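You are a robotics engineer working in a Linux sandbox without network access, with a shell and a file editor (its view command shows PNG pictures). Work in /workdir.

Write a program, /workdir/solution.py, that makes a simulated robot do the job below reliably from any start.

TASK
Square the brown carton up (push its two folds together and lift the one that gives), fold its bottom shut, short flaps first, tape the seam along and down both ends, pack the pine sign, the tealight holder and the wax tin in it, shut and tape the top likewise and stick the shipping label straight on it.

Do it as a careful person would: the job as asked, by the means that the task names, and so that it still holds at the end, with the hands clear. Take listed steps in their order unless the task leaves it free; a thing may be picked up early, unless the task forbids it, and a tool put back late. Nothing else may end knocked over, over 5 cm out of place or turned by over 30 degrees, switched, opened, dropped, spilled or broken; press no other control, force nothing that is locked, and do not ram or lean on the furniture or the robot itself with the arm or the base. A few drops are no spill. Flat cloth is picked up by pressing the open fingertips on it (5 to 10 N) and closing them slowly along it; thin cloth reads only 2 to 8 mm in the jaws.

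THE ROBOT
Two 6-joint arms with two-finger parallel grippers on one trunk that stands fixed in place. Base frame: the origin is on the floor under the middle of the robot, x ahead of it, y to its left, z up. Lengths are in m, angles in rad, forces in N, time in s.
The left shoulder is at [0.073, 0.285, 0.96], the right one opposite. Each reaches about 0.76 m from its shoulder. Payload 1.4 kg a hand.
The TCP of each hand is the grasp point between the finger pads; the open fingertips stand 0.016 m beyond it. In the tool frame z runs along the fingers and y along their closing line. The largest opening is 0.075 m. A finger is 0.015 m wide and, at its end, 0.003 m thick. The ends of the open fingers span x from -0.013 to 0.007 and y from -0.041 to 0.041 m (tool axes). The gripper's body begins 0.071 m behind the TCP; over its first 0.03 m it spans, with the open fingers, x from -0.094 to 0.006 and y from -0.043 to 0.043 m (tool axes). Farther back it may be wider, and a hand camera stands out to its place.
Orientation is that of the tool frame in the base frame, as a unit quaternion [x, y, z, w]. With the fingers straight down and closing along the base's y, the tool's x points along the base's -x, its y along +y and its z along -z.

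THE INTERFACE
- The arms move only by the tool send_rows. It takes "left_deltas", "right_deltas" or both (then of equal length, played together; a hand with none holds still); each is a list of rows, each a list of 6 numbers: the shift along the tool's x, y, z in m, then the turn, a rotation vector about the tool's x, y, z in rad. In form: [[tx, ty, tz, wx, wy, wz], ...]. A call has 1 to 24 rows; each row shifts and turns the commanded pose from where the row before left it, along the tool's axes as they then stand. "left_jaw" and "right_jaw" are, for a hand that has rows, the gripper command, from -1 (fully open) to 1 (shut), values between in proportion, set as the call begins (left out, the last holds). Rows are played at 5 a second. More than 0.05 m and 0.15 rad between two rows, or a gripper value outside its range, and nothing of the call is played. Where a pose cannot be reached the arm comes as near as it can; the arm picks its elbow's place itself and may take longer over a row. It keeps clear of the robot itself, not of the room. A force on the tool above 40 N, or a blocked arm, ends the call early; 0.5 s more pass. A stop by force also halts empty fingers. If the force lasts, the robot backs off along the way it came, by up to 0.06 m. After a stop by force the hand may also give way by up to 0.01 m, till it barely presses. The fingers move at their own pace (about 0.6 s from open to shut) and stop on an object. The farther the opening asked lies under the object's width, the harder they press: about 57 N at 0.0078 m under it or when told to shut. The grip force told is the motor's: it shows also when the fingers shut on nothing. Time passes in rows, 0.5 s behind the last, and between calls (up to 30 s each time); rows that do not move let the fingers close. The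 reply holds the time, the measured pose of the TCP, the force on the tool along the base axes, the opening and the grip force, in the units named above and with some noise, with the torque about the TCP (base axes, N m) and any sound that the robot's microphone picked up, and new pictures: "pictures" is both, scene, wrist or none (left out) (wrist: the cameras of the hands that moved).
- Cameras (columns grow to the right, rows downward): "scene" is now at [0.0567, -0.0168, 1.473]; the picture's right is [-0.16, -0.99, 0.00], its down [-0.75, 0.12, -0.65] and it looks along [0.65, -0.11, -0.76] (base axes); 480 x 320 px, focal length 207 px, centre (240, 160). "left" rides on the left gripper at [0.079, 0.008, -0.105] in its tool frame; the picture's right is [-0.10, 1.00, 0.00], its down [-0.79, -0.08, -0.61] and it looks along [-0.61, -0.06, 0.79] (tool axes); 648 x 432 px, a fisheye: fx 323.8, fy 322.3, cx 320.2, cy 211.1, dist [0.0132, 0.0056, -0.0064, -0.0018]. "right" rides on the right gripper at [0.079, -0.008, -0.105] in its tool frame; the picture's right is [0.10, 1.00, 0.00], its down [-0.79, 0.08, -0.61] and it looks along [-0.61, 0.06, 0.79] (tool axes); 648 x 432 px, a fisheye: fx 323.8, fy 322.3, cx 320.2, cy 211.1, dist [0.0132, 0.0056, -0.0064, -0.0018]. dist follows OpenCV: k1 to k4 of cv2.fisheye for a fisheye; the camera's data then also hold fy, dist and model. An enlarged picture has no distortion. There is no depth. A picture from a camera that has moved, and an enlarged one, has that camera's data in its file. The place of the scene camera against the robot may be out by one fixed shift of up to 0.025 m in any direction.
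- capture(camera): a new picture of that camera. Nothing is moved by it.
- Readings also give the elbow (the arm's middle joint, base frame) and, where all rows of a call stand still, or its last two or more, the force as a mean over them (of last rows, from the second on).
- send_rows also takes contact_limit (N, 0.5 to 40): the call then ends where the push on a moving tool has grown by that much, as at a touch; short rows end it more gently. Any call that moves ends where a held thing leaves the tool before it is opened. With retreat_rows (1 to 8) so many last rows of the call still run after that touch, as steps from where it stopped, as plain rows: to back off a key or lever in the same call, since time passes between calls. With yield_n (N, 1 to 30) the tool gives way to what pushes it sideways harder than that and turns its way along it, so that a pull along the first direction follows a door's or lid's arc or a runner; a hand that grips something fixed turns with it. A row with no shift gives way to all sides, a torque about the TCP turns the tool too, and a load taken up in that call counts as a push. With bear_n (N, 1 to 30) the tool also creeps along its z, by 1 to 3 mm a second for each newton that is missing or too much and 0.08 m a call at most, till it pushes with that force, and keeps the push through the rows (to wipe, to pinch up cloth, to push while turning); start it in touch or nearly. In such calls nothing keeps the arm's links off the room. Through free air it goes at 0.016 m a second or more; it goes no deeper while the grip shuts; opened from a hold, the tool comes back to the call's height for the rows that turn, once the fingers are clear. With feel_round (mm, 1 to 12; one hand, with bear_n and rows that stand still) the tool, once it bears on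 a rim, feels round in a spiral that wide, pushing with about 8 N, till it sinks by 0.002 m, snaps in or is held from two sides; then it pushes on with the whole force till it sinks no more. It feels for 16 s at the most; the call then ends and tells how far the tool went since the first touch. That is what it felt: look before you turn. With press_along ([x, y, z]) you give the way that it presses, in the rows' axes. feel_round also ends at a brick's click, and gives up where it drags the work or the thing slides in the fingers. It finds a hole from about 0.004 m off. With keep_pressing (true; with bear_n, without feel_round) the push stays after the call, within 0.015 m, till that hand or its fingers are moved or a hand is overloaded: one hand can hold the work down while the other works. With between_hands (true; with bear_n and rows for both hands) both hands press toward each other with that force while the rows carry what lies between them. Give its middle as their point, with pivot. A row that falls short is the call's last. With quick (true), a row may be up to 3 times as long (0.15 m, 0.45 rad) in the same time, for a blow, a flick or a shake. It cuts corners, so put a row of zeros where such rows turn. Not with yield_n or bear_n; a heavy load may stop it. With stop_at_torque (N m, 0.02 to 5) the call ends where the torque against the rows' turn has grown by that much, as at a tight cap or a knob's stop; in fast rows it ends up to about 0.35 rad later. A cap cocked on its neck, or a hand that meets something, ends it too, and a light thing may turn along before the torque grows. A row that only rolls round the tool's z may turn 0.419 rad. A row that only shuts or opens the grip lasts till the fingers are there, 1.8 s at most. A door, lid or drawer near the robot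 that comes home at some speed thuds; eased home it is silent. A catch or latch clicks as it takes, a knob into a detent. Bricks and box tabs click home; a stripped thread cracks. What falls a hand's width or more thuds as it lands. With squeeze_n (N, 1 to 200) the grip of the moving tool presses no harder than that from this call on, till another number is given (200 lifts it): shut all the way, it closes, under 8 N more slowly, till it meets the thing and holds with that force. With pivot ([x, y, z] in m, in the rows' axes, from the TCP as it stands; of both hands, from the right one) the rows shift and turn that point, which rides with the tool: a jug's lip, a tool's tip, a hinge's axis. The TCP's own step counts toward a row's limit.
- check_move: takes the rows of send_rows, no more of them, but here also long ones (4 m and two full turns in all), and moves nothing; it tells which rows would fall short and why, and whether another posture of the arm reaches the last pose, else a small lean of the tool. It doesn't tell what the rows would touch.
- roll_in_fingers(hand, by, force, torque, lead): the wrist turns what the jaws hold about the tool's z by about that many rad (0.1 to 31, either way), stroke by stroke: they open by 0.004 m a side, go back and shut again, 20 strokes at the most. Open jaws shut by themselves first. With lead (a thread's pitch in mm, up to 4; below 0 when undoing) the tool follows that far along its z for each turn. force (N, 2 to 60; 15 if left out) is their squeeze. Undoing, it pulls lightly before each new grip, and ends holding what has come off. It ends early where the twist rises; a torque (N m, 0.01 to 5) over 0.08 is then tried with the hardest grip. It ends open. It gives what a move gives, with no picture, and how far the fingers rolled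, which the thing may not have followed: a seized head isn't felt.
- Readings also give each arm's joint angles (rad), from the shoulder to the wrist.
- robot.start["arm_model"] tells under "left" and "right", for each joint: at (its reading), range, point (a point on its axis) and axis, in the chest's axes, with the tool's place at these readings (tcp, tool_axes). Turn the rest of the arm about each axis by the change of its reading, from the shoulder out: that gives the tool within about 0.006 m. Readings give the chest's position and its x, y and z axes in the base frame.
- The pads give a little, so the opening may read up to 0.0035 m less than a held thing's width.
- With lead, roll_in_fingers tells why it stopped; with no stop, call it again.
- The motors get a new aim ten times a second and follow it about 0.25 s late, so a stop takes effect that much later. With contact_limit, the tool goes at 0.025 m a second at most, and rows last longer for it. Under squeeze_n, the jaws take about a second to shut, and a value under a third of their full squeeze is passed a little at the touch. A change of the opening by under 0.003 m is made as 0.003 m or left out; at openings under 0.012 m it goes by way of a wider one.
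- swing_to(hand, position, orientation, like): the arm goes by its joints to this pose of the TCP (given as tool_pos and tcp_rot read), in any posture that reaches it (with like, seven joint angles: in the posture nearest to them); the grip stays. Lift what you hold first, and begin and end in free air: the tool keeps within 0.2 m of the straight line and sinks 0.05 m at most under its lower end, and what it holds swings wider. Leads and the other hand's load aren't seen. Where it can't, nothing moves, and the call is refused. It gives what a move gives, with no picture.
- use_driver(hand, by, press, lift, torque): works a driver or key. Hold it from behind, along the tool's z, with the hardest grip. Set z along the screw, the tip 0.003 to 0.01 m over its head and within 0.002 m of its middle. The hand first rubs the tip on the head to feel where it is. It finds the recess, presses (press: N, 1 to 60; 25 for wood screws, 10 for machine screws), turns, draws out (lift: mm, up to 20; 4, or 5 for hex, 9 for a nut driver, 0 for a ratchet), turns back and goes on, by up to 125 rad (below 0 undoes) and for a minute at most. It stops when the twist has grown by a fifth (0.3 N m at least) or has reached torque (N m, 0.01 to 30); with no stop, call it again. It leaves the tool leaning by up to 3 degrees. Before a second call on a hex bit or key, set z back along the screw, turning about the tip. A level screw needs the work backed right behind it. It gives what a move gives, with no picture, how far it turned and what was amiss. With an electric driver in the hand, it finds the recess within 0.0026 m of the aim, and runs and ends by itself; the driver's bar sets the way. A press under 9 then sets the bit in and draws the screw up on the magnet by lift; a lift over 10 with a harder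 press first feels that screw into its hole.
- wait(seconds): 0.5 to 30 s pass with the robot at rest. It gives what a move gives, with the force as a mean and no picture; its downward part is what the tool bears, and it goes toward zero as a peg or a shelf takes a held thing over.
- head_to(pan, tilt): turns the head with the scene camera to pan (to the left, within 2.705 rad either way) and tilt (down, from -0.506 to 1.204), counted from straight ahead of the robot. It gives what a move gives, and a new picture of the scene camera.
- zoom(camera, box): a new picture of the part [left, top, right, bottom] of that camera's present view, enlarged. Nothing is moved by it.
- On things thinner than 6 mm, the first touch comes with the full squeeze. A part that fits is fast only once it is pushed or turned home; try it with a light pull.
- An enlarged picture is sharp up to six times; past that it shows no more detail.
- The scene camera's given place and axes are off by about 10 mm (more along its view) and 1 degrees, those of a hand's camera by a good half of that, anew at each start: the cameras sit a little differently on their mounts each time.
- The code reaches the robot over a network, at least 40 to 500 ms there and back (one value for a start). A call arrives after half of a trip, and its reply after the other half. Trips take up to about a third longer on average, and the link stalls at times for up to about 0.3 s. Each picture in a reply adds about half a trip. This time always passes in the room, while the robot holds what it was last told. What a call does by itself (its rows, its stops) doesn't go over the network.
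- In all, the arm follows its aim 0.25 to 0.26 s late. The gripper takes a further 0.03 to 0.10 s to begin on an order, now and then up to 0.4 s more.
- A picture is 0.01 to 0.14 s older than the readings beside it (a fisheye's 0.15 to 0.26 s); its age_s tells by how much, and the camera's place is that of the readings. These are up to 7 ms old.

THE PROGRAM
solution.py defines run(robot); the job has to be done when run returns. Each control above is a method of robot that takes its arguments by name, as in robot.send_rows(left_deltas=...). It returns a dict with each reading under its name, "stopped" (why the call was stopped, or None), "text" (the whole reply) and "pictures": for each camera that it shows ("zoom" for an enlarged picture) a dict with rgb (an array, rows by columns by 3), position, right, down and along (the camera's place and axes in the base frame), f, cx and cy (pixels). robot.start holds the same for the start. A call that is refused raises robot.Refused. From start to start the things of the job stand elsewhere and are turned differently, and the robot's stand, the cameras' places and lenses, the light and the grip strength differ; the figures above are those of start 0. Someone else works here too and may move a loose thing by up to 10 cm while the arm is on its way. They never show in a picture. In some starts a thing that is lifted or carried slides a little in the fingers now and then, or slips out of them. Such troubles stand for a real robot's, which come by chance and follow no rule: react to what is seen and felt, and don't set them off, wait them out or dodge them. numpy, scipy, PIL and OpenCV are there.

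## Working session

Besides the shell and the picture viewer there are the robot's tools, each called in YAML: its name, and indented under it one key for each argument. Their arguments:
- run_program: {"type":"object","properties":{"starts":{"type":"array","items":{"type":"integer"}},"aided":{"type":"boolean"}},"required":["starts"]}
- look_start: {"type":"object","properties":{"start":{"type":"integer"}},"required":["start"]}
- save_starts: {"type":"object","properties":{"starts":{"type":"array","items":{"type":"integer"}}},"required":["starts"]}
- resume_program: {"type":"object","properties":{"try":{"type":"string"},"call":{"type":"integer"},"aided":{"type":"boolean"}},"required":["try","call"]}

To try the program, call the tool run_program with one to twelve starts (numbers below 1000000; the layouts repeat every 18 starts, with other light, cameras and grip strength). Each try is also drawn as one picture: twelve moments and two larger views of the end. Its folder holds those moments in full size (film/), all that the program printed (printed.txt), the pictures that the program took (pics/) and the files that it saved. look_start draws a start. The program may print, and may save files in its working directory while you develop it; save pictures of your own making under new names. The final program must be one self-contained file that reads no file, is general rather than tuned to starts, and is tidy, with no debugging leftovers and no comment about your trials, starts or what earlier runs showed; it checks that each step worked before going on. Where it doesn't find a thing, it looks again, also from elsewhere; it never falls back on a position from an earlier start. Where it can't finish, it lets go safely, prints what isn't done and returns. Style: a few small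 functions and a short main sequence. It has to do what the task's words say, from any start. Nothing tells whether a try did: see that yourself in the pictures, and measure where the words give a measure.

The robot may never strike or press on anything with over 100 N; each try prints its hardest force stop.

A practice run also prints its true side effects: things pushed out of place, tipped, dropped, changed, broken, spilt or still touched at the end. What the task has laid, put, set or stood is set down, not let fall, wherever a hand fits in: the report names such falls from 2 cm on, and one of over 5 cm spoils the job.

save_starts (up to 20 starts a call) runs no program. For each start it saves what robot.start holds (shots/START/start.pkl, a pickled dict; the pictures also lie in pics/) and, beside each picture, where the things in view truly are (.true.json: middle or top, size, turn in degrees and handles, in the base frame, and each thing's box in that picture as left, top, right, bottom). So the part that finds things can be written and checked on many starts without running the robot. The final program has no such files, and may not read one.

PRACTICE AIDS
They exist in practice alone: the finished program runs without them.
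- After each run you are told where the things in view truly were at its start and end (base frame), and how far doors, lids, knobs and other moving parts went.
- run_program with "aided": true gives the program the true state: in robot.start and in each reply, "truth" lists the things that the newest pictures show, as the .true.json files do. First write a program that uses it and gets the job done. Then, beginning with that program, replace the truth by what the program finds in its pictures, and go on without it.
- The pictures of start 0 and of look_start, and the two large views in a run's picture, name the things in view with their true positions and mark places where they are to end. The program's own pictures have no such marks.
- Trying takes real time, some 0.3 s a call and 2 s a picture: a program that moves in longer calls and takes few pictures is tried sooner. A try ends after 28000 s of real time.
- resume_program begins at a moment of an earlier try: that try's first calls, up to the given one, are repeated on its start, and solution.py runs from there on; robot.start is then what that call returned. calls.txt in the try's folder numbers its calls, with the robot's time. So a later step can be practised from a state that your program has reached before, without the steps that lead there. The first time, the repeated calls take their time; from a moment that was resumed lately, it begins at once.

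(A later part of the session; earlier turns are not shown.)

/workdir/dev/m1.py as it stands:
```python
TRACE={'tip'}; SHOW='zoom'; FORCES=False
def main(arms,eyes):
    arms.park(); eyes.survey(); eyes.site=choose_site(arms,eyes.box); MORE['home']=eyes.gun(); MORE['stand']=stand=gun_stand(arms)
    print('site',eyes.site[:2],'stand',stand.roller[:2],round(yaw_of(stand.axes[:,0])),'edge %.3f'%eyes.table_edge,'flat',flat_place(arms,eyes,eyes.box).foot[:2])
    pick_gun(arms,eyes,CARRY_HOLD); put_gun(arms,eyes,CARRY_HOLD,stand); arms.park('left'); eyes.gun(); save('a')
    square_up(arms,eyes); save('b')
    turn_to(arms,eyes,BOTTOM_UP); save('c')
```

View /workdir/pics/a.png

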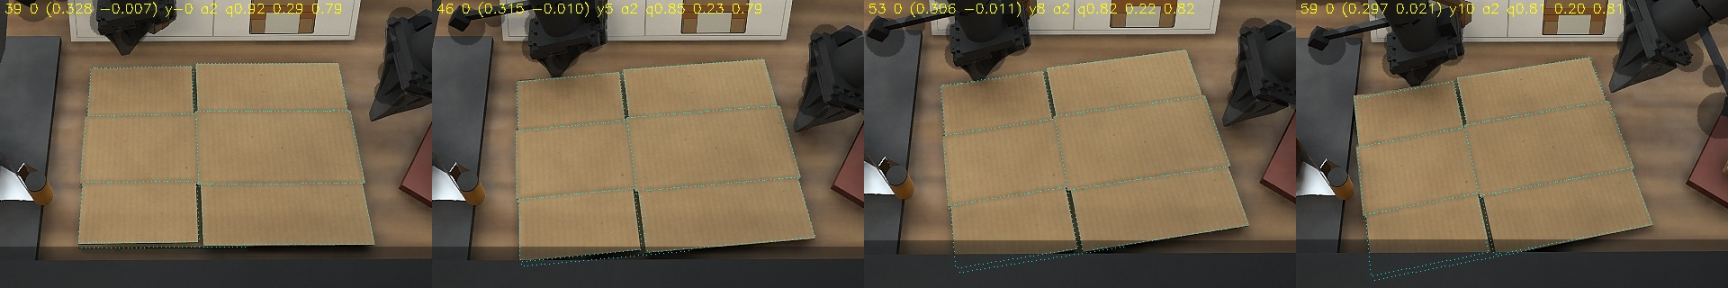

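run_program:
  starts: [4,11]
  aided: true

```text
start 4: the program ran to its end; ended at 129 s after 64 calls; force stops 0; side effects: none; picture: runs/083_start4/film.png
truly, at the start (base frame, m): pine sign middle [0.517, -0.491, 0.764], turned -33.0 degrees; brown carton inside top [0.453, -0.12, 0.818], turned -94.0 degrees; tealight holder middle [0.49, -0.618, 0.775], turned -39.0 degrees; wax tin middle [0.409, -0.562, 0.769], turned -35.0 degrees; shipping label middle [0.588, 0.34, 0.83], turned -95.0 degrees; brown carton left bottom flap middle [0.415, -0.087, 0.748], turned to 0.0 degrees (shut 90.0, open 0.0); brown carton front bottom flap middle [0.409, -0.117, 0.742], turned to 0.0 degrees (shut 90.0, open 0.0); brown carton left wall middle [0.499, -0.093, 0.748], turned to 2.0 degrees (shut 90.0, open 0.0); brown carton back bottom flap middle [0.399, -0.266, 0.751], turned to 0.0 degrees (shut 90.0, open 0.0); red work board middle [0.477, -0.548, 0.747], turned -35.0 degrees; brown carton right bottom flap middle [0.4, -0.297, 0.744], turned to -0.0 degrees (shut 90.0, open 0.0); brown carton left top flap middle [0.584, -0.099, 0.748], turned to 0.0 degrees (shut 90.0, open 0.0); brown carton back wall middle [0.487, -0.272, 0.751], turned to 178.0 degrees (shut 90.0, open 0.0); red tape gun middle [0.504, 0.207, 0.784], turned -5.0 degrees; black work board middle [0.516, 0.274, 0.747], turned -95.0 degrees
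truly, at the end (base frame, m): pine sign middle [0.517, -0.491, 0.764], turned -33.0 degrees; brown carton inside top [0.418, 0.029, 0.819], turned -100.0 degrees; tealight holder middle [0.49, -0.618, 0.775], turned -39.0 degrees; wax tin middle [0.409, -0.562, 0.769], turned -35.0 degrees; shipping label middle [0.588, 0.34, 0.83], turned -95.0 degrees; brown carton front bottom flap middle [0.374, 0.036, 0.742], turned to -0.3 degrees (shut 90.0, open 0.0); brown carton left bottom flap middle [0.383, 0.065, 0.748], turned to 0.6 degrees (shut 90.0, open 0.0); brown carton right wall middle [0.431, -0.156, 0.744], turned to 2.0 degrees (shut 90.0, open 0.0); brown carton right bottom flap middle [0.347, -0.142, 0.745], turned to 0.3 degrees (shut 90.0, open 0.0); brown carton back wall middle [0.436, -0.127, 0.751], turned to 178.0 degrees (shut 90.0, open 0.0); brown carton left wall middle [0.467, 0.051, 0.748], turned to 2.0 degrees (shut 90.0, open 0.0); brown carton back bottom flap middle [0.349, -0.111, 0.751], turned to -0.0 degrees (shut 90.0, open 0.0); brown carton back top flap middle [0.524, -0.142, 0.751], turned to 0.0 degrees (shut 90.0, open 0.0); brown carton left top flap middle [0.551, 0.036, 0.748], turned to 0.0 degrees (shut 90.0, open 0.0); brown carton front top flap middle [0.549, 0.006, 0.742], turned to 0.4 degrees (shut 90.0, open 0.0); red work board middle [0.477, -0.548, 0.747], turned -35.0 degrees
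truly, parts that move: brown carton left bottom flap turns from 90 (shut) to 0 (open) degrees: 0 at the start, 0 to 4.4 on the way, 0.6 at the end; brown carton front bottom flap turns from 90 (shut) to 0 (open) degrees: 0 at the start, -3.8 to 0.1 on the way, -0.3 at the end; brown carton left wall turns from 90 (shut) to 0 (open) degrees: 2 at the start, 2 to 9.9 on the way, 2 at the end; brown carton back bottom flap turns from 90 (shut) to 0 (open) degrees: 0 at the start, 0 to 0 on the way, -0 at the end; brown carton right bottom flap turns from 90 (shut) to 0 (open) degrees: -0 at the start, -0 to 0.3 on the way, 0.3 at the end; brown carton left top flap turns from 90 (shut) to 0 (open) degrees: 0 at the start, 0 to 0 on the way, 0 at the end; brown carton back wall turns from 90 (shut) to 0 (open) degrees: 178 at the start, 170.1 to 178 on the way, 178 at the end; brown carton back top flap turns from 90 (shut) to 0 (open) degrees: 0 at the start, 0 to 0 on the way, 0 at the end
   6 #8 BOX 0 (0.489 -0.128) y-5 a2 ?
     #9 REACH left [ 0.44  -0.163  0.84 ] [-0.8  0.8  1.9 -0.7 -0.2 -2.1] [-0.03]
     #11 REACH left [ 0.44  -0.163  0.84 ] [-0.8  0.8  1.9 -0.7 -0.2 -2.1] [-0.03]
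  22 #13 tips [4. 3.]
  31 #19 BOX 0 (0.500 -0.126) y-4 a2 ?
site [ 0.441 -0.01 ] stand [0.406 0.252] -80 edge 0.298 flat [ 0.448 -0.01 ]
  31 #20 > pick_gun
  47 #26 > put_gun
  70 #35 gun err [ 6. -5.  0.] tilt 0
  70 #35 saved a
  70 #36 > lay_out
  89 #45 BOX 0 (0.450 -0.006) y-1 a2
  89 #45 > loosen
 109 #55 BOX 0 (0.456 -0.007) y-3 a2
 121 #61 BOX 0 (0.457 0.020) y-10 a7 TRUE 0 (0.462 0.021) y-10 a2
 126 #63 TROUBLE the folds did not start

start 11: the program ran to its end; ended at 220 s after 120 calls; force stops 0; side effects: none; picture: runs/083_start11/film.png
truly, at the start (base frame, m): pine sign middle [0.487, -0.344, 0.764], turned -94.0 degrees; brown carton inside top [0.356, 0.029, 0.818], turned -97.0 degrees; tealight holder middle [0.362, -0.38, 0.775], turned -100.0 degrees; wax tin middle [0.373, -0.283, 0.769], turned -96.0 degrees; shipping label middle [0.54, 0.426, 0.83], turned -86.0 degrees; brown carton left bottom flap middle [0.319, 0.064, 0.748], turned to 0.0 degrees (shut 90.0, open 0.0); brown carton front bottom flap middle [0.312, 0.035, 0.742], turned to 0.0 degrees (shut 90.0, open 0.0); brown carton left wall middle [0.404, 0.054, 0.748], turned to 2.0 degrees (shut 90.0, open 0.0); brown carton left top flap middle [0.488, 0.044, 0.748], turned to 0.0 degrees (shut 90.0, open 0.0); brown carton front top flap middle [0.488, 0.013, 0.742], turned to 0.0 degrees (shut 90.0, open 0.0); red work board middle [0.418, -0.336, 0.747], turned -96.0 degrees; red tape gun middle [0.479, 0.281, 0.784], turned 4.0 degrees; brown carton back bottom flap middle [0.294, -0.114, 0.751], turned to 0.0 degrees (shut 90.0, open 0.0); brown carton back wall middle [0.382, -0.125, 0.751], turned to 178.0 degrees (shut 90.0, open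 0.0); brown carton right bottom flap middle [0.294, -0.145, 0.744], turned to -0.0 degrees (shut 90.0, open 0.0); black work board middle [0.481, 0.349, 0.747], turned -86.0 degrees
truly, at the end (base frame, m): brown carton middle [0.303, 0.035, 0.866], turned -102.0 degrees; pine sign middle [0.487, -0.344, 0.764], turned -94.0 degrees; brown carton inside top [0.378, 0.02, 0.911], turned -102.0 degrees; tealight holder middle [0.424, -0.351, 0.775], turned -94.0 degrees; wax tin middle [0.373, -0.283, 0.769], turned -96.0 degrees; shipping label middle [0.54, 0.426, 0.83], turned -86.0 degrees; brown carton left wall middle [0.401, 0.135, 0.866], turned to 97.7 degrees (shut 90.0, open 0.0); brown carton right wall middle [0.358, -0.075, 0.866], turned to 97.7 degrees (shut 90.0, open 0.0); brown carton left bottom flap middle [0.401, 0.134, 0.951], turned to 0.4 degrees (shut 90.0, open 0.0); brown carton right bottom flap middle [0.358, -0.075, 0.951], turned to 0.2 degrees (shut 90.0, open 0.0); brown carton left top flap middle [0.401, 0.135, 0.782], turned to 0.0 degrees (shut 90.0, open 0.0); brown carton right top flap middle [0.358, -0.076, 0.782], turned to -1.2 degrees (shut 90.0, open 0.0); brown carton back wall middle [0.456, 0.025, 0.866], turned to 82.3 degrees (shut 90.0, open 0.0); brown carton back bottom flap middle [0.456, 0.025, 0.955], turned to 0.0 degrees (shut 90.0, open 0.0); brown carton back top flap middle [0.456, 0.025, 0.778], turned to 0.1 degrees (shut 90.0, open 0.0); brown carton front bottom flap middle [0.303, 0.035, 0.955], turned to 0.0 degrees (shut 90.0, open 0.0)
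truly, parts that move: brown carton left bottom flap turns from 90 (shut) to 0 (open) degrees: 0 at the start, 0 to 2.4 on the way, 0.4 at the end; brown carton front bottom flap turns from 90 (shut) to 0 (open) degrees: 0 at the start, -1.3 to 0.2 on the way, 0 at the end; brown carton left wall turns from 90 (shut) to 0 (open) degrees: 2 at the start, 2 to 135 on the way, 97.7 at the end; brown carton left top flap turns from 90 (shut) to 0 (open) degrees: 0 at the start, 0 to 0 on the way, 0 at the end; brown carton front top flap turns from 90 (shut) to 0 (open) degrees: 0 at the start, 0 to 0.2 on the way, 0.2 at the end; brown carton back bottom flap turns from 90 (shut) to 0 (open) degrees: 0 at the start, 0 to 0 on the way, 0 at the end; brown carton back wall turns from 90 (shut) to 0 (open) degrees: 178 at the start, 45 to 178 on the way, 82.3 at the end; brown carton right bottom flap turns from 90 (shut) to 0 (open) degrees: -0 at the start, -0 to 0.2 on the way, 0.2 at the end
   6 #8 BOX 0 (0.397 0.040) y-7 a2 ?
   6 #9 gun err [ 2. 15.  0.] tilt 0
  19 #13 tips [ -4. -13.]
  26 #19 BOX 0 (0.398 0.023) y-7 a2 ?
site [0.378 0.03 ] stand [0.372 0.261] -70 edge 0.246 flat [0.406 0.06 ]
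  26 #20 > pick_gun
  39 #26 > put_gun
  60 #35 saved a
  60 #36 > lay_out
  74 #44 BOX 0 (0.405 0.074) y4 a2
  74 #44 > loosen
  91 #54 BOX 0 (0.412 0.072) y2 a2
 102 #60 BOX 0 (0.412 0.071) y2 a21 TRUE 0 (0.414 0.072) y2 a18
 106 #62 > push_folds
 106 #63 BOX 0 (0.412 0.072) y2 a2
 126 #73 BOX 0 (0.409 0.070) y1 a42
 133 #76 BOX 0 (0.411 -0.080) y-2 a58
 147 #80 BOX 0 (0.407 -0.083) y-2 a74
 147 #80 > press_over
 172 #89 BOX 0 (0.401 -0.106) y-2 a89
 172 #89 saved b
 172 #90 > slide
 188 #100 BOX 0 (0.377 0.026) y1 a89
 188 #100 > tip
0.03 {'left': (20, 30, 0), 'right': (16, 30, 180)} [np.float64(-0.01), 0.012]
 199 #107  .tip L(2 1 -2) R(-1 0 -1) T 0 (0.379 0.027) y1 a88
 202 #109  .tip L(3 3 0) R(-2 -1 -1) T 0 (0.381 0.028) y1 a89
 205 #111  .tip L(-7 5 -11) R(3 0 8) T 0 (0.382 0.016) y-3 a97 OFF 12 5 0.046
 209 #113  .tip L(-23 11 0) R(6 -6 -4) T 1 (0.397 0.018) y-15 a118[0 0 0 0] OFF -21 -1 0.019
 212 #115  .tip L(-16 10 -19) R(6 -6 -16) T 1 (0.390 0.018) y-13 a120[0 0 0 0] OFF -14 -0 0.009
     #115 REACH left [0.408 0.168 0.899] [ 0.1  0.8  1.4  1.6 -1.2  1.7] [-0.04]
 214 #117  .tip L(-19 2 3) R(0 0 0) T 1 (0.379 0.030) y-12 a98[0 0 0 0]
 214 #118 BOX 1 (0.379 0.038) y-11 a91[0 3 3 1] TRUE 1 (0.379 0.030) y-12 a98[0 0 0 0] Q 0.99 0.12 0.18
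 214 #119 BOX 1 (0.378 0.030) y-11 a97[-2  3 -2 -1] Q 0.99 0.16 0.14
 214 #119 TROUBLE the carton is not found
```

```bash
cd /workdir; wc -l src/*.py dev/aid.py dev/m1.py; cat src/a_geometry.py src/b_arms.py
```

```text
   98 src/a_geometry.py
  269 src/b_arms.py
  104 src/c_things.py
  210 src/d_eyes.py
  161 src/d_find.py
  127 src/d_head.py
  184 src/e_square.py
  102 src/f_turn.py
   82 src/g_flaps.py
  118 src/h_tape.py
  156 dev/aid.py
    7 dev/m1.py
 1618 total
"""Square up a flat carton, close and tape its bottom, pack it, close and tape its top, and label it."""
import itertools
from collections import namedtuple

import cv2
import numpy as np
from scipy.optimize import least_squares
from scipy.spatial.transform import Rotation as Rot

# ---------------------------------------------------------------- geometry

AHEAD, LEFT, UP = np.eye(3)
ZERO = np.zeros(3)
SIDE = {'left': 1.0, 'right': -1.0}
OTHER = {'left': 'right', 'right': 'left'}
TABLE = 0.74
BOARD = TABLE + 0.015
TIP = np.array([-0.003, 0.0, 0.016])


class Trouble(Exception):
    """A step did not go as planned."""


def expect(holds, what):
    if not holds:
        raise Trouble(what)


def norm(v):
    return np.linalg.norm(v, axis=-1)


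def unit(v):
    return np.asarray(v, float) / norm(v)[..., None]


def cos(degrees):
    return np.cos(np.radians(degrees))


def sin(degrees):
    return np.sin(np.radians(degrees))


def wrap(degrees, period=360):
    return (degrees + period / 2) % period - period / 2


def turn(axis, degrees):
    return Rot.from_rotvec(unit(axis) * np.radians(degrees)).as_matrix()


def yawed(degrees):
    c, s = cos(degrees), sin(degrees)
    return np.array([[c, -s, 0], [s, c, 0], [0, 0, 1]])


def yaw_of(v):
    return np.degrees(np.arctan2(v[1], v[0]))


def frame(z, x):
    """Axes with the given z, and with x as near to the given x as can be."""
    z = unit(z)
    x = unit(x - z * (x @ z))
    return np.column_stack([x, np.cross(z, x), z])


def on_table(point):
    return np.array([point[0], point[1], TABLE])


class Pose(namedtuple('Pose', 'point axes force at', defaults=(ZERO, TIP))):
    """Where the work point `at` (tool axes) is to be, how the tool is turned, and with what force it pushes."""

    @property
    def tcp(self):
        return self.point - self.axes @ self.at

    def moved(self, by):
        return self._replace(point=self.point + by)

    def back(self, by):
        return self.moved(-by * self.axes[:, 2])

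    def pushing(self, force):
        return self._replace(force=force)


class Block(namedtuple('Block', 'middle axes half')):
    """A thing's bounding box."""

    def gap(self, points):
        out = np.abs((points - self.middle) @ self.axes) - self.half
        return norm(np.maximum(out, 0)) + np.minimum(out.max(-1), 0)


# ---------------------------------------------------------------- the arms

LOW = np.array([-2.5, -1.536, 0.3, -1.536, -1.536, -2.059])
HIGH = np.array([2.5, 2.059, 3.054, 1.536, 1.536, 2.059])
DRAG = np.array([0.005, 0.016, 0.019, 0.02, 0.018, 0.013])
STIFFNESS = np.array([80.0, 80, 80, 10, 10, 10])
PLATE = Block(np.array([-0.04, 0, 0.875]), np.eye(3), np.array([0.2, 0.42, 0.022]))
PALM = [(x, y, -0.085, 0.016) for x in (-0.08, -0.044, -0.008) for y in (-0.035, 0, 0.035)]
PALM += [(0.085, 0, -0.112, 0.022), (0.04, 0, -0.12, 0.01), (-0.044, 0, -0.11, 0.03), (-0.044, 0, -0.166, 0.03)]
FINGER = np.array([(-0.044, 0.034, -0.068, 0.014), (-0.032, 0.021, -0.046, 0.014), (-0.018, 0.008, -0.022, 0.011)])
BODY_BALLS = 11 + len(PALM) + 2 * len(FINGER) + 2


def shoulder(hand):
    return np.array([0.06, 0.3 * SIDE[hand], 0.96])


def chain(hand, q):
    """The tool's place and axes, and points along the arm, for joint angles q."""
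    yaw, lift, elbow, pitch, side, roll = np.moveaxis(q, -1, 0)[..., None]
    out = np.cos(yaw) * AHEAD + np.sin(yaw) * LEFT

    def ray(angle):
        return np.cos(angle) * out + np.sin(angle) * UP

    fore = np.pi / 2 - lift - elbow
    points = [shoulder(hand) + 0.02 * out]
    for length, angle in ((0.264, fore + elbow), (0.06, fore + np.pi / 2), (0.245, fore), (0.074, fore - pitch)):
        points.append(points[-1] + length * ray(angle))
    z = np.cos(side) * ray(fore - pitch) + np.sin(side) * np.cross(UP, out)
    under = ray(fore - pitch - np.pi / 2)
    x = np.cos(roll) * under + np.sin(roll) * np.cross(z, under)
    return points[-1] + 0.044 * x + 0.1662 * z, np.stack([x, np.cross(z, x), z], -1), points


def solve(hand, tcp, axes):
    """Joint angles for a pose, and by how much the tightest joint keeps within its range."""
    x, z = axes[..., 0], axes[..., 2]
    w = tcp - 0.1662 * z - 0.044 * x - shoulder(hand)
    out = unit(w * [1, 1, 0])
    side = np.arcsin(np.clip((z * np.cross(UP, out)).sum(-1), -1, 1))
    dip = np.arctan2(-z[..., 2], (z * out).sum(-1))
    r, h = norm(w[..., :2]) - 0.02 - 0.074 * np.cos(dip), w[..., 2] + 0.074 * np.sin(dip)
    a, b, d = 0.264, np.hypot(0.245, 0.06), np.hypot(r, h)
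    upper = np.arctan2(h, r) + np.arccos(np.clip((a * a + d * d - b * b) / (2 * a * d), -1, 1))
    fore = np.arctan2(h - a * np.sin(upper), r - a * np.cos(upper)) - np.arctan2(0.06, 0.245)
    under = -np.sin(dip)[..., None] * out - np.cos(dip)[..., None] * UP
    roll = np.arctan2((x * np.cross(z, under)).sum(-1), (x * under).sum(-1))
    q = np.stack([np.arctan2(w[..., 1], w[..., 0]), np.pi / 2 - upper, upper - fore, dip + fore, side, roll], -1)
    return q, np.minimum(np.minimum(q - LOW, HIGH - q).min(-1), 10 * (a + b - d))


def joints(hand, poses):
    return solve(hand, np.array([p.tcp for p in poses]), np.array([p.axes for p in poses]))


def jacobian(hand, q, at):
    tcp, axes, _ = chain(hand, q + 1e-4 * np.eye(7, 6))
    points = tcp + axes @ at
    return (points[:6] - points[6]) / 1e-4


def balls(hand, q, opening=0.0, held=()):
    """Balls (x, y, z, radius) that fill the arm, the hand and what it holds, all but the fingertips."""
    tcp, axes, (root, elbow, bend, wrist, knuckle) = chain(hand, q)
    fingers = [(FINGER + [0, opening / 2, 0, 0]) * [1, k, 1, 1] for k in (-1, 1)]
    tool = np.vstack([PALM, *fingers, np.reshape(held, (-1, 4))])
    links = [(root, elbow, k, 0.042) for k in (0.4, 0.7, 1)] + [(bend, wrist, k / 6, 0.037) for k in range(7)]
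    links += [(wrist, knuckle, 0.6, 0.042)]
    middles = np.concatenate([np.stack([a + k * (b - a) for a, b, k, _ in links], -2),
                              tcp[..., None, :] + tool[:, :3] @ np.swapaxes(axes, -1, -2)], -2)
    radii = np.broadcast_to([link[3] for link in links] + list(tool[:, 3]), middles.shape[:-1])
    return np.concatenate([middles, radii[..., None]], -1)


def apart(a, b):
    a, b = a[..., :, None, :], b[..., None, :, :]
    return (norm(a[..., :3] - b[..., :3]) - a[..., 3] - b[..., 3]).min((-1, -2))


class Arm:
    """One soft arm. It is led ahead of its joints' friction and bent by the force that is wanted."""

    def __init__(self, name, tcp, axes):
        self.name = name
        self.opening, self.held, self.weight, self.weight_at = 0.075, (), 0.0, ZERO
        self.restart(tcp, axes)

    def restart(self, tcp, axes, sure=False):
        self.command, self.aim, self.sure = (tcp, axes), Pose(tcp + axes @ TIP, axes), sure
        self.lead, self.bias = np.zeros(6), ZERO

    def take(self, held=(), weight=0.0, weight_at=ZERO):
        self.held, self.weight, self.weight_at = held, weight, weight_at

    def balls(self, q):
        tips = [(-0.003, k * self.opening / 2, 0.008, 0.01) for k in (-1, 1)]
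        return balls(self.name, q, self.opening, [*tips, *self.held])

    def row(self, aim):
        """Step the command toward aim, and give that step as a row."""
        before, q = joints(self.name, [self.aim, aim])[0]
        self.aim, self.lead = aim, np.clip(self.lead + 8 * (q - before), -DRAG, DRAG)
        torque = jacobian(self.name, q, aim.at) @ aim.force + self.weight * jacobian(self.name, q, self.weight_at) @ UP
        q = solve(self.name, aim.tcp + self.bias, aim.axes)[0] + self.lead + torque / STIFFNESS
        tcp, axes, _ = chain(self.name, np.clip(q, LOW + 0.02, HIGH - 0.02))
        p, R = self.command
        shift, spin = R.T @ (tcp - p), Rot.from_matrix(R.T @ axes).as_rotvec()
        k = 1 / max(1, norm(shift) / 0.049, norm(spin) / 0.148)
        self.command = p + k * R @ shift, R @ Rot.from_rotvec(k * spin).as_matrix()
        return [float(k * v) for v in (*shift, *spin)]


def between(a, b, k):
    start = a.tcp + a.axes @ b.at
    spin = Rot.from_matrix(a.axes.T @ b.axes).as_rotvec()
    return Pose(start + k * (b.point - start), a.axes @ Rot.from_rotvec(k * spin).as_matrix(),
                a.force + k * (b.force - a.force), b.at)


def row_count(a, b, step):
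    shift = norm(a.tcp + a.axes @ b.at - b.point) / step
    spin = Rot.from_matrix(a.axes.T @ b.axes).magnitude() / min(0.13, 0.06 + 3 * step)
    return int(np.ceil(max(1, shift, spin, norm(b.force - a.force) / 2.5) - 1e-6))


class Arms:
    """Both arms, the newest readings, and the things that the arms have to keep clear of."""

    def __init__(self, robot):
        self.robot, self.reply, self.things = robot, robot.start, {}
        self.arm = {hand: Arm(hand, *self.reading(hand)) for hand in SIDE}
        self.chance = np.random.default_rng(0)

    def reading(self, hand):
        return np.array(self.reply[hand + '_tool_pos']), Rot.from_quat(self.reply[hand + '_tcp_rot']).as_matrix()

    def aim(self, hand):
        return self.arm[hand].aim

    def where(self, hand, at=None):
        tcp, axes = self.reading(hand)
        return tcp + axes @ (self.aim(hand).at if at is None else at)

    def lag(self, hand):
        return self.aim(hand).point - self.where(hand)

    def gap(self, hand):
        return self.reply[hand + '_finger_gap']

    def body(self, hand):
        return self.arm[hand].balls(solve(hand, *self.reading(hand))[0])

    def move(self, step=0.03, rest=0, opening=None, **ways):
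        """Lead each named hand through its pose or list of poses; two hands keep in step."""
        ways = {h: [self.aim(h)] + ([w] if isinstance(w, Pose) else list(w)) for h, w in ways.items()}
        rows = {hand: [] for hand in ways}
        for i in range(1, min(map(len, ways.values()))):
            count = max(row_count(w[i - 1], w[i], step) for w in ways.values())
            for hand, w in ways.items():
                rows[hand] += [self.arm[hand].row(between(w[i - 1], w[i], (k + 1) / count)) for k in range(count)]
        jaws = {} if opening is None else opening if isinstance(opening, dict) else dict.fromkeys(ways, opening)
        for hand, width in jaws.items():
            self.arm[hand].opening = width
        rows = {hand + '_deltas': r + [[0.0] * 6] * rest for hand, r in rows.items()}
        jaws = {hand + '_jaw': 1 - width / 0.0375 for hand, width in jaws.items()}
        for i in range(0, max(map(len, rows.values())), 24):
            self.reply = self.robot.send_rows(**{key: r[i:i + 24] for key, r in rows.items()}, **jaws)
            if self.reply['stopped'] or 'out of reach' in self.reply['text']:
                for hand in ways:
                    self.arm[hand].restart(*self.reading(hand))
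                raise Trouble('the arm was stopped: ' + (self.reply['stopped'] or 'out of reach'))

    def grip(self, **openings):
        self.move(rest=4, opening=openings, **{hand: self.aim(hand) for hand in openings})

    def trim(self, hand, *directions):
        """Make up for what the hand lags behind its aim, in all directions or in the given ones."""
        lag, arm = self.lag(hand), self.arm[hand]
        arm.bias = np.clip(arm.bias + 0.8 * (sum(d * (d @ lag) for d in directions) if directions else lag), -0.03, 0.03)

    def clearance(self, body, ignore=()):
        middles, radii = body[..., :3], body[..., 3]
        gaps = [thing.gap(middles) for name, thing in self.things.items() if name not in ignore]
        gaps = np.min([middles[..., 2] - TABLE, PLATE.gap(middles), *gaps], 0) - radii
        return np.minimum(gaps.min(-1), apart(body[..., :2, :], body[..., 11:, :]))

    def room(self, ignore=(), opening=0.0, **ways):
        """How much room (m) the arms have in the tightest of these poses; a joint near its end counts as tight."""
        rooms, bodies = [], []
        for hand, poses in ways.items():
            q, margin = joints(hand, poses)
            width = opening.get(hand, 0.0) if isinstance(opening, dict) else opening
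            bodies.append(balls(hand, q, width, self.arm[hand].held))
            rooms += [margin.min() / 6, self.clearance(bodies[-1], ignore).min()]
        return min(rooms + [apart(*bodies).min() + 0.01] if len(bodies) == 2 else rooms)

    def route(self, hand, goal, other, ignore):
        """Joint angles along a smooth way to goal that keeps clear of the things and of the other arm's way."""
        arm, t = self.arm[hand], np.linspace(0, 1, len(other))[:, None]
        a, b = np.clip(joints(hand, [arm.aim, goal])[0], LOW, HIGH)

        def way(bends):
            return np.clip(a + t * (b - a) + 3 * t * (1 - t) * ((1 - t) * bends[:, :1] + t * bends[:, 1:]), LOW, HIGH)

        def shortfall(bends):
            body = arm.balls(way(bends))
            gaps = np.minimum(self.clearance(body, ignore), apart(body[..., 5::2, :], other[..., 5::2, :]) - 0.015)
            need = np.minimum(gaps[0, 0] + 0.12 * t.T, gaps[0, -1] + 0.12 * (1 - t.T))
            return np.maximum(np.minimum(need, 0.03) - gaps, 0).max(1)

        raised = np.array([joints(hand, [pose.back(0.02).moved(by * UP) for pose in (arm.aim, goal)])[0] for by in (0.05, 0.12)])
        tries = np.concatenate([np.zeros((1, 2, 6)), raised - [(2 * a + b) / 3, (a + 2 * b) / 3]])
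        for spread in (0.35, 0.35, 0.25, 0.25, 0.15, 0.15, 0.1, 0.1):
            best = tries[None, np.argmin(100 * shortfall(tries) + 0.2 * norm(tries).sum(1))]
            if shortfall(best)[0] < 0.002:
                break
            tries = np.concatenate([best, best + spread * self.chance.normal(size=(100, 2, 6))])
        return way(best)[0]

    def travel(self, opening=None, ignore=(), **goals):
        """Bring hands through free air to their goals, and settle them there."""
        for hand in goals:
            if not self.arm[hand].sure:
                self.resume(hand)
        bodies, ways = {hand: np.repeat(self.body(hand)[None], 17, 0) for hand in SIDE}, {}
        for hand, goal in goals.items():
            ways[hand] = self.route(hand, goal, bodies[OTHER[hand]], ignore)
            bodies[hand] = self.arm[hand].balls(ways[hand])
            self.arm[hand].bias = ZERO
        stride = max(np.abs(np.diff(q, axis=0)).max() for q in ways.values())
        every = max(k for k in (1, 2, 4) if k == 1 or k * stride < 0.12)
        for hand, q in ways.items():
            tcp, axes, _ = chain(hand, q[every:-1:every])
            ways[hand] = [Pose(p, R, ZERO, ZERO) for p, R in zip(tcp, axes)] + [goals[hand]]
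        self.move(step=0.045, rest=1, opening=opening, **ways)
        for hand in goals:
            self.trim(hand)

    def resume(self, hand):
        """Tell the arm its pose anew, as the command is not known after a stop."""
        tcp, axes, _ = chain(hand, np.clip(solve(hand, *self.reading(hand))[0], LOW + 0.02, HIGH - 0.02))
        self.reply = self.robot.swing_to(hand=hand, position=tcp.tolist(), orientation=Rot.from_matrix(axes).as_quat().tolist())
        self.arm[hand].restart(tcp, axes, sure=True)

    def withdraw(self, *hands, by=0.04):
        """Ease off, and draw the fingers back and up out of the work."""
        aims = {hand: self.aim(hand).pushing(ZERO) for hand in hands}
        self.move(step=0.015, **{hand: [aim, aim.back(by).moved(0.4 * by * UP)] for hand, aim in aims.items()})

    def park(self, *hands):
        """Take hands up and aside, out of the head's view."""
        self.travel(**{h: Pose(np.array([0.22, 0.5 * SIDE[h], 0.985]), down(50 * SIDE[h])) for h in hands or SIDE})


def down(yaw=0.0):
    """Fingers straight down, the hand's camera on the side that is nearest at yaw 0."""
    return yawed(yaw) @ np.diag([-1.0, 1, -1])


def in_step(*moments):
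    return {hand: [moment[hand] for moment in moments] for hand in moments[0]}


def best(score, *choices):
    """The combination of choices that scores highest; of equals, the first."""
    return max(itertools.product(*choices), key=lambda c: score(*c))
```

```bash
cd /workdir; cat src/c_things.py src/d_head.py
```

```text
# ---------------------------------------------------------------- the things

LYING, BOTTOM_UP, LYING_TAPED, UPRIGHT = range(4)
NEAR, FAR, LEFT_END, RIGHT_END = range(4)
HALF_LENGTH, HALF_WIDTH, LONG_HINGE, SHORT_HINGE, FLAP = 0.105, 0.075, 0.051, 0.047, 0.075
CARD, FLAT = 0.0035, 2


class Carton(namedtuple('Carton', 'foot yaw turns skew flaps')):
    """foot: the middle of the side it rests on. turns: how often it has been tipped away from the robot.
    skew: the angle between its walls. flaps: how far the four flaps that point up are folded in."""

    @property
    def axes(self):
        return yawed(self.yaw)

    @property
    def across(self):
        return self.axes[:, 0]

    @property
    def along(self):
        return self.axes[:, 1]

    @property
    def middle(self):
        if self.turns == LYING:
            return self.foot + HALF_WIDTH * (sin(self.skew) * UP - cos(self.skew) * self.along) + CARD * UP
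        return self.foot + {BOTTOM_UP: LONG_HINGE + FLAP, LYING_TAPED: HALF_WIDTH + CARD, UPRIGHT: 0.054}[self.turns] * UP

    @property
    def top(self):
        return self.middle + 0.053 * UP

    def fold(self, skew):
        """Where the fold that gives is, with the lying carton opened to skew."""
        return self.foot - (HALF_LENGTH + 0.15 * cos(skew)) * self.along + (0.15 * sin(skew) + CARD) * UP

    def faces(self):
        """Walls and flaps, each as a corner and two sides."""
        axis, along, side = (self.axes @ turn(LEFT, 90 * self.turns)).T
        slant = sin(self.skew) * side - cos(self.skew) * along
        end = sin(self.skew) * along + cos(self.skew) * side
        sign = -1 if self.turns == UPRIGHT else 1
        walls = [(-sign * HALF_WIDTH * slant, 2 * HALF_LENGTH * along, -sign * side, LONG_HINGE),
                 (sign * HALF_WIDTH * slant, 2 * HALF_LENGTH * along, sign * side, LONG_HINGE),
                 (HALF_LENGTH * along, 2 * HALF_WIDTH * slant, end, SHORT_HINGE),
                 (-HALF_LENGTH * along, 2 * HALF_WIDTH * slant, -end, SHORT_HINGE)]
        bottom = self.flaps if self.turns == BOTTOM_UP else [0 if self.turns == LYING else 90] * 4
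        top = self.flaps if self.turns == UPRIGHT else [0] * 4
        faces = []
        for (middle, run, out, hinge), *angles in zip(walls, bottom, top):
            corner = self.middle + middle + 0.003 * out - run / 2
            faces.append((corner - hinge * axis, run, 2 * hinge * axis))
            faces += [(corner + k * hinge * axis + 0.015 * run, 0.97 * run, FLAP * (k * cos(a) * axis - sin(a) * out))
                      for k, a in zip((-1, 1), angles)]
        return np.array(faces)

    def corners(self):
        faces = self.faces()
        return np.vstack([faces[:, 0] + a * faces[:, 1] + b * faces[:, 2] for a in (0, 0.5, 1) for b in (0, 1)])

    def block(self):
        corners = self.corners() @ self.axes
        return Block(self.axes @ (corners.max(0) + corners.min(0)) / 2, self.axes, np.ptp(corners, axis=0) / 2)


ROLLER = 0.012
ROLL = np.array([-0.109, 0.059, 0])
GUN_BALLS = [(x, 0.0335, 0, 0.016) for x in np.linspace(-0.165, -0.282, 5)] + [(-0.025, 0.018, 0, 0.026), (-0.06, 0.03, 0, 0.028)]
GUN_BALLS = np.array(GUN_BALLS + [(*(ROLL + 0.028 * yawed(a)[0]), 0.03) for a in range(0, 360, 60)])


class Gun(namedtuple('Gun', 'roller axes')):
    """The tape gun. Its x runs from the handle to the roller, its y toward the roll's side."""

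    def block(self):
        return Block(self.roller + self.axes @ [-0.1415, 0.0505, 0], self.axes, np.array([0.154, 0.063, 0.029]))


class Hold(namedtuple('Hold', 'at axes')):
    """The gun's roller and axes in the tool's axes."""

    def pose(self, gun, force=ZERO):
        return Pose(gun.roller, gun.axes @ self.axes.T, force, self.at)

    def gun(self, tcp, axes):
        return Gun(tcp + axes @ self.at, axes @ self.axes)

    def load(self):
        held = np.column_stack([self.at + GUN_BALLS[:, :3] @ self.axes.T, GUN_BALLS[:, 3]])
        return held, 4.5, self.at + self.axes @ [-0.125, 0.045, 0]


def handle_hold(side, slant, behind):
    """A hold on the handle, with the hand's camera toward the roller (side -1) or away from it (side 1)."""
    z, y = np.array([cos(slant), 0, -sin(slant)]), side * LEFT
    axes = np.array([np.cross(y, z), y, z])
    return Hold(-axes @ ([-behind, 0.0335, 0] + 0.002 * z), axes)


GOODS = {'pine sign': (0.14, 0.05, 0.019), 'tealight holder': (0.052, 0.052, 0.04), 'wax tin': (0.056, 0.056, 0.028)}
LABEL = (0.114, 0.076, 0.0002)

class Eyes:
    """The head camera, and what is known of the things on the table."""

    def __init__(self, robot, arms):
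        self.robot, self.arms, self.things = robot, arms, arms.things
        self.mount, self.whole, self.box, self.site, self.table_edge = np.zeros(6), None, None, None, None
        self.lying_gun, self.may_have_turns = None, {LYING}

    def hidden(self, with_load=True):
        return np.vstack([self.arms.body(hand)[:None if with_load else BODY_BALLS] for hand in SIDE])

    def overview(self):
        self.whole = View(self.robot.head_to(pan=0, tilt=1.0)['pictures']['scene'], self.mount, None, self.hidden())
        return self.whole

    def look(self, point, size, with_load=True):
        """An enlarged picture that reaches size up and down from a point."""
        half = min(160, size * self.whole.focal / ((point - self.whole.eye) @ self.whole.axes[:, 2])) * np.array([1.5, 1])
        middle = np.clip(self.whole.project(point), half, [480, 320] - half)
        reply = self.robot.zoom(camera='scene', box=[int(v) for v in (*(middle - half), *(middle + half))])
        return View(reply['pictures']['zoom'], self.mount, self.whole, self.hidden(with_load))

    def board(self, name, size, colour, near, swing):
        middle = self.whole.peak(colour, BOARD, 0.22, near, (0.28, 0.32))
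        view, shape = self.look(middle, 0.24), slab(size, TABLE)
        x = fit(view, shape, colour, [*middle[:2], 0], 0.08, swing)
        expect(view.quality(shape(x), colour)[1] > 0.08, f'the {name} is not found')
        self.things[name] = standing(x, size, TABLE)
        return view, shape, x

    def take_stock(self):
        """Find everything anew; gives the sights that the camera can be checked by."""
        self.overview()
        sights = [self.board('black board', BLACK_BOARD, 'black', (0.5, 0.38), 30),
                  self.board('red board', RED_BOARD, 'maroon', (0.45, -0.4), 90),
                  self.find_carton(self.whole.peak('card', TABLE + 0.03, 0.25, (0.42, 0), (0.25, 0.4)))]
        middle, board = self.box.middle, self.things['black board']
        self.things['feeder'] = Block(board.middle + board.axes @ [0.083, 0.072, 0.045], board.axes, np.array([0.069, 0.06, 0.0375]))
        self.things['leaflet'] = leaflet(fit(self.whole, leaflet_shape, 'grey', [middle[0] + 0.2, middle[1], 0], 0.13, 5))
        self.table_edge = table_edge(self.whole, middle)
        return sights

    def survey(self):
        """Find the things, and how the camera sits: by the things' sizes, the robot's own plate and its fingertips."""
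        self.mount[0] -= plate_offset(self.overview())
        self.mount = calibrate(self.take_stock() + [(self.whole, plate_shape, ZERO)], self.mount)
        self.whole.remount(self.mount)
        self.gun()
        self.mount[:2] += self.fingertip_offset()[:2] * [0.5, 1]
        self.arms.park()
        self.take_stock()

    def fingertip_offset(self):
        middle, offsets = np.array([np.clip(self.box.foot[0] - 0.03, 0.33, 0.44), self.box.middle[1], TABLE + 0.1]), []

        def pose(hand, tilt, toward):
            return Pose(middle + 0.04 * SIDE[hand] * LEFT, leaning(hand, self.box._replace(yaw=0), tilt, toward, 180))

        self.arms.travel(opening=0, **{hand: pose(hand, *best(lambda *style: min(0.03, self.arms.room(**{hand: [pose(hand, *style)]})),
                                                               (25, 33, 41), (45, 60, 75))) for hand in SIDE})
        self.arms.grip(left=0, right=0)
        view = self.look(middle, 0.09)
        for hand in SIDE:
            tip = self.arms.where(hand)
            pixel = fingertip(view, tip, self.arms.reading(hand)[1][:, 2])
            offsets += [] if pixel is None else [tip - view.at_height(pixel, tip[2])]
        return np.mean(offsets or [ZERO], 0)

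    def foresee(self, **changes):
        self.box = self.box._replace(**changes)
        self.things['carton'] = self.box.block()

    def shows_carton(self, view, box):
        shown, edges, colour = view.quality((box.faces(), NOTHING), 'card')
        return shown > 0.25 and edges > 0.13 and colour > 0.25

    def carton(self, **changes):
        """The carton, looked for where it should be after the given changes, and then around there."""
        self.foresee(**changes)
        view = self.look(self.box.block().middle, 0.19)
        box = fit_carton(view, self.box)
        if self.shows_carton(view, box):
            self.foresee(**box._asdict())
        else:
            self.find_carton(self.box.middle)
        self.may_have_turns = {self.box.turns}
        return self.box

    def find_carton(self, middle):
        """Look for the carton in a wide picture, in each of the ways that it may lie."""
        view, found = self.look(middle, 0.27), []
        for turns in self.may_have_turns:
            for skew in (FLAT, 32, 54, 83) if turns == LYING else (90,):
                guess = Carton(on_table(middle), 0, turns, skew, self.box.flaps if self.box and self.box.turns == turns else (0,) * 4)
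                found.append(fit_carton(view, guess._replace(foot=2 * guess.foot - on_table(guess.middle)), 0.11, 40))
        box = max(found, key=lambda box: np.prod(view.quality((box.faces(), NOTHING), 'card')))
        expect(self.shows_carton(view, box), 'the carton is not found')
        self.box = box
        self.foresee()
        return view, lambda x: (box._replace(foot=on_table(x), yaw=x[2], skew=FLAT).faces(), NOTHING), carton_numbers(box)[:3]

    def foresee_gun(self, gun):
        self.lying_gun, self.things['gun'] = gun, gun.block()

    def gun(self):
        """The lying gun, looked for where it should be and by its red hub."""
        def shape(x):
            return gun_shape(lying_gun(x))

        board = self.things['black board'].middle
        view = self.look(board, 0.22)
        found = [fit(view, shape, 'red', [*view.peak('red', BOARD + 0.055, 0.075, board, (0.28, 0.28))[:2], 0], 0.009, 180)]
        if self.lying_gun:
            roll = self.lying_gun.roller + self.lying_gun.axes @ ROLL
            found.append(fit(view, shape, 'red', [*roll[:2], yaw_of(self.lying_gun.axes[:, 0])], 0.012, 5))
        x = max(found, key=lambda x: np.prod(view.quality(shape(x), 'red')))
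        expect(view.quality(shape(x), 'red')[1] > 0.14, 'the tape gun is not found')
        self.foresee_gun(lying_gun(x))
        return self.lying_gun

    def held_gun(self, guess):
        view = self.look(guess.roller + guess.axes @ [-0.1, 0.03, 0], 0.14, with_load=False)
        gun = fit_held_gun(view, guess, self.arms.where('left', ZERO))
        expect(view.quality(gun_shape(gun), 'red')[1] > 0.1, 'the tape gun is not seen in the hand')
        return gun
```

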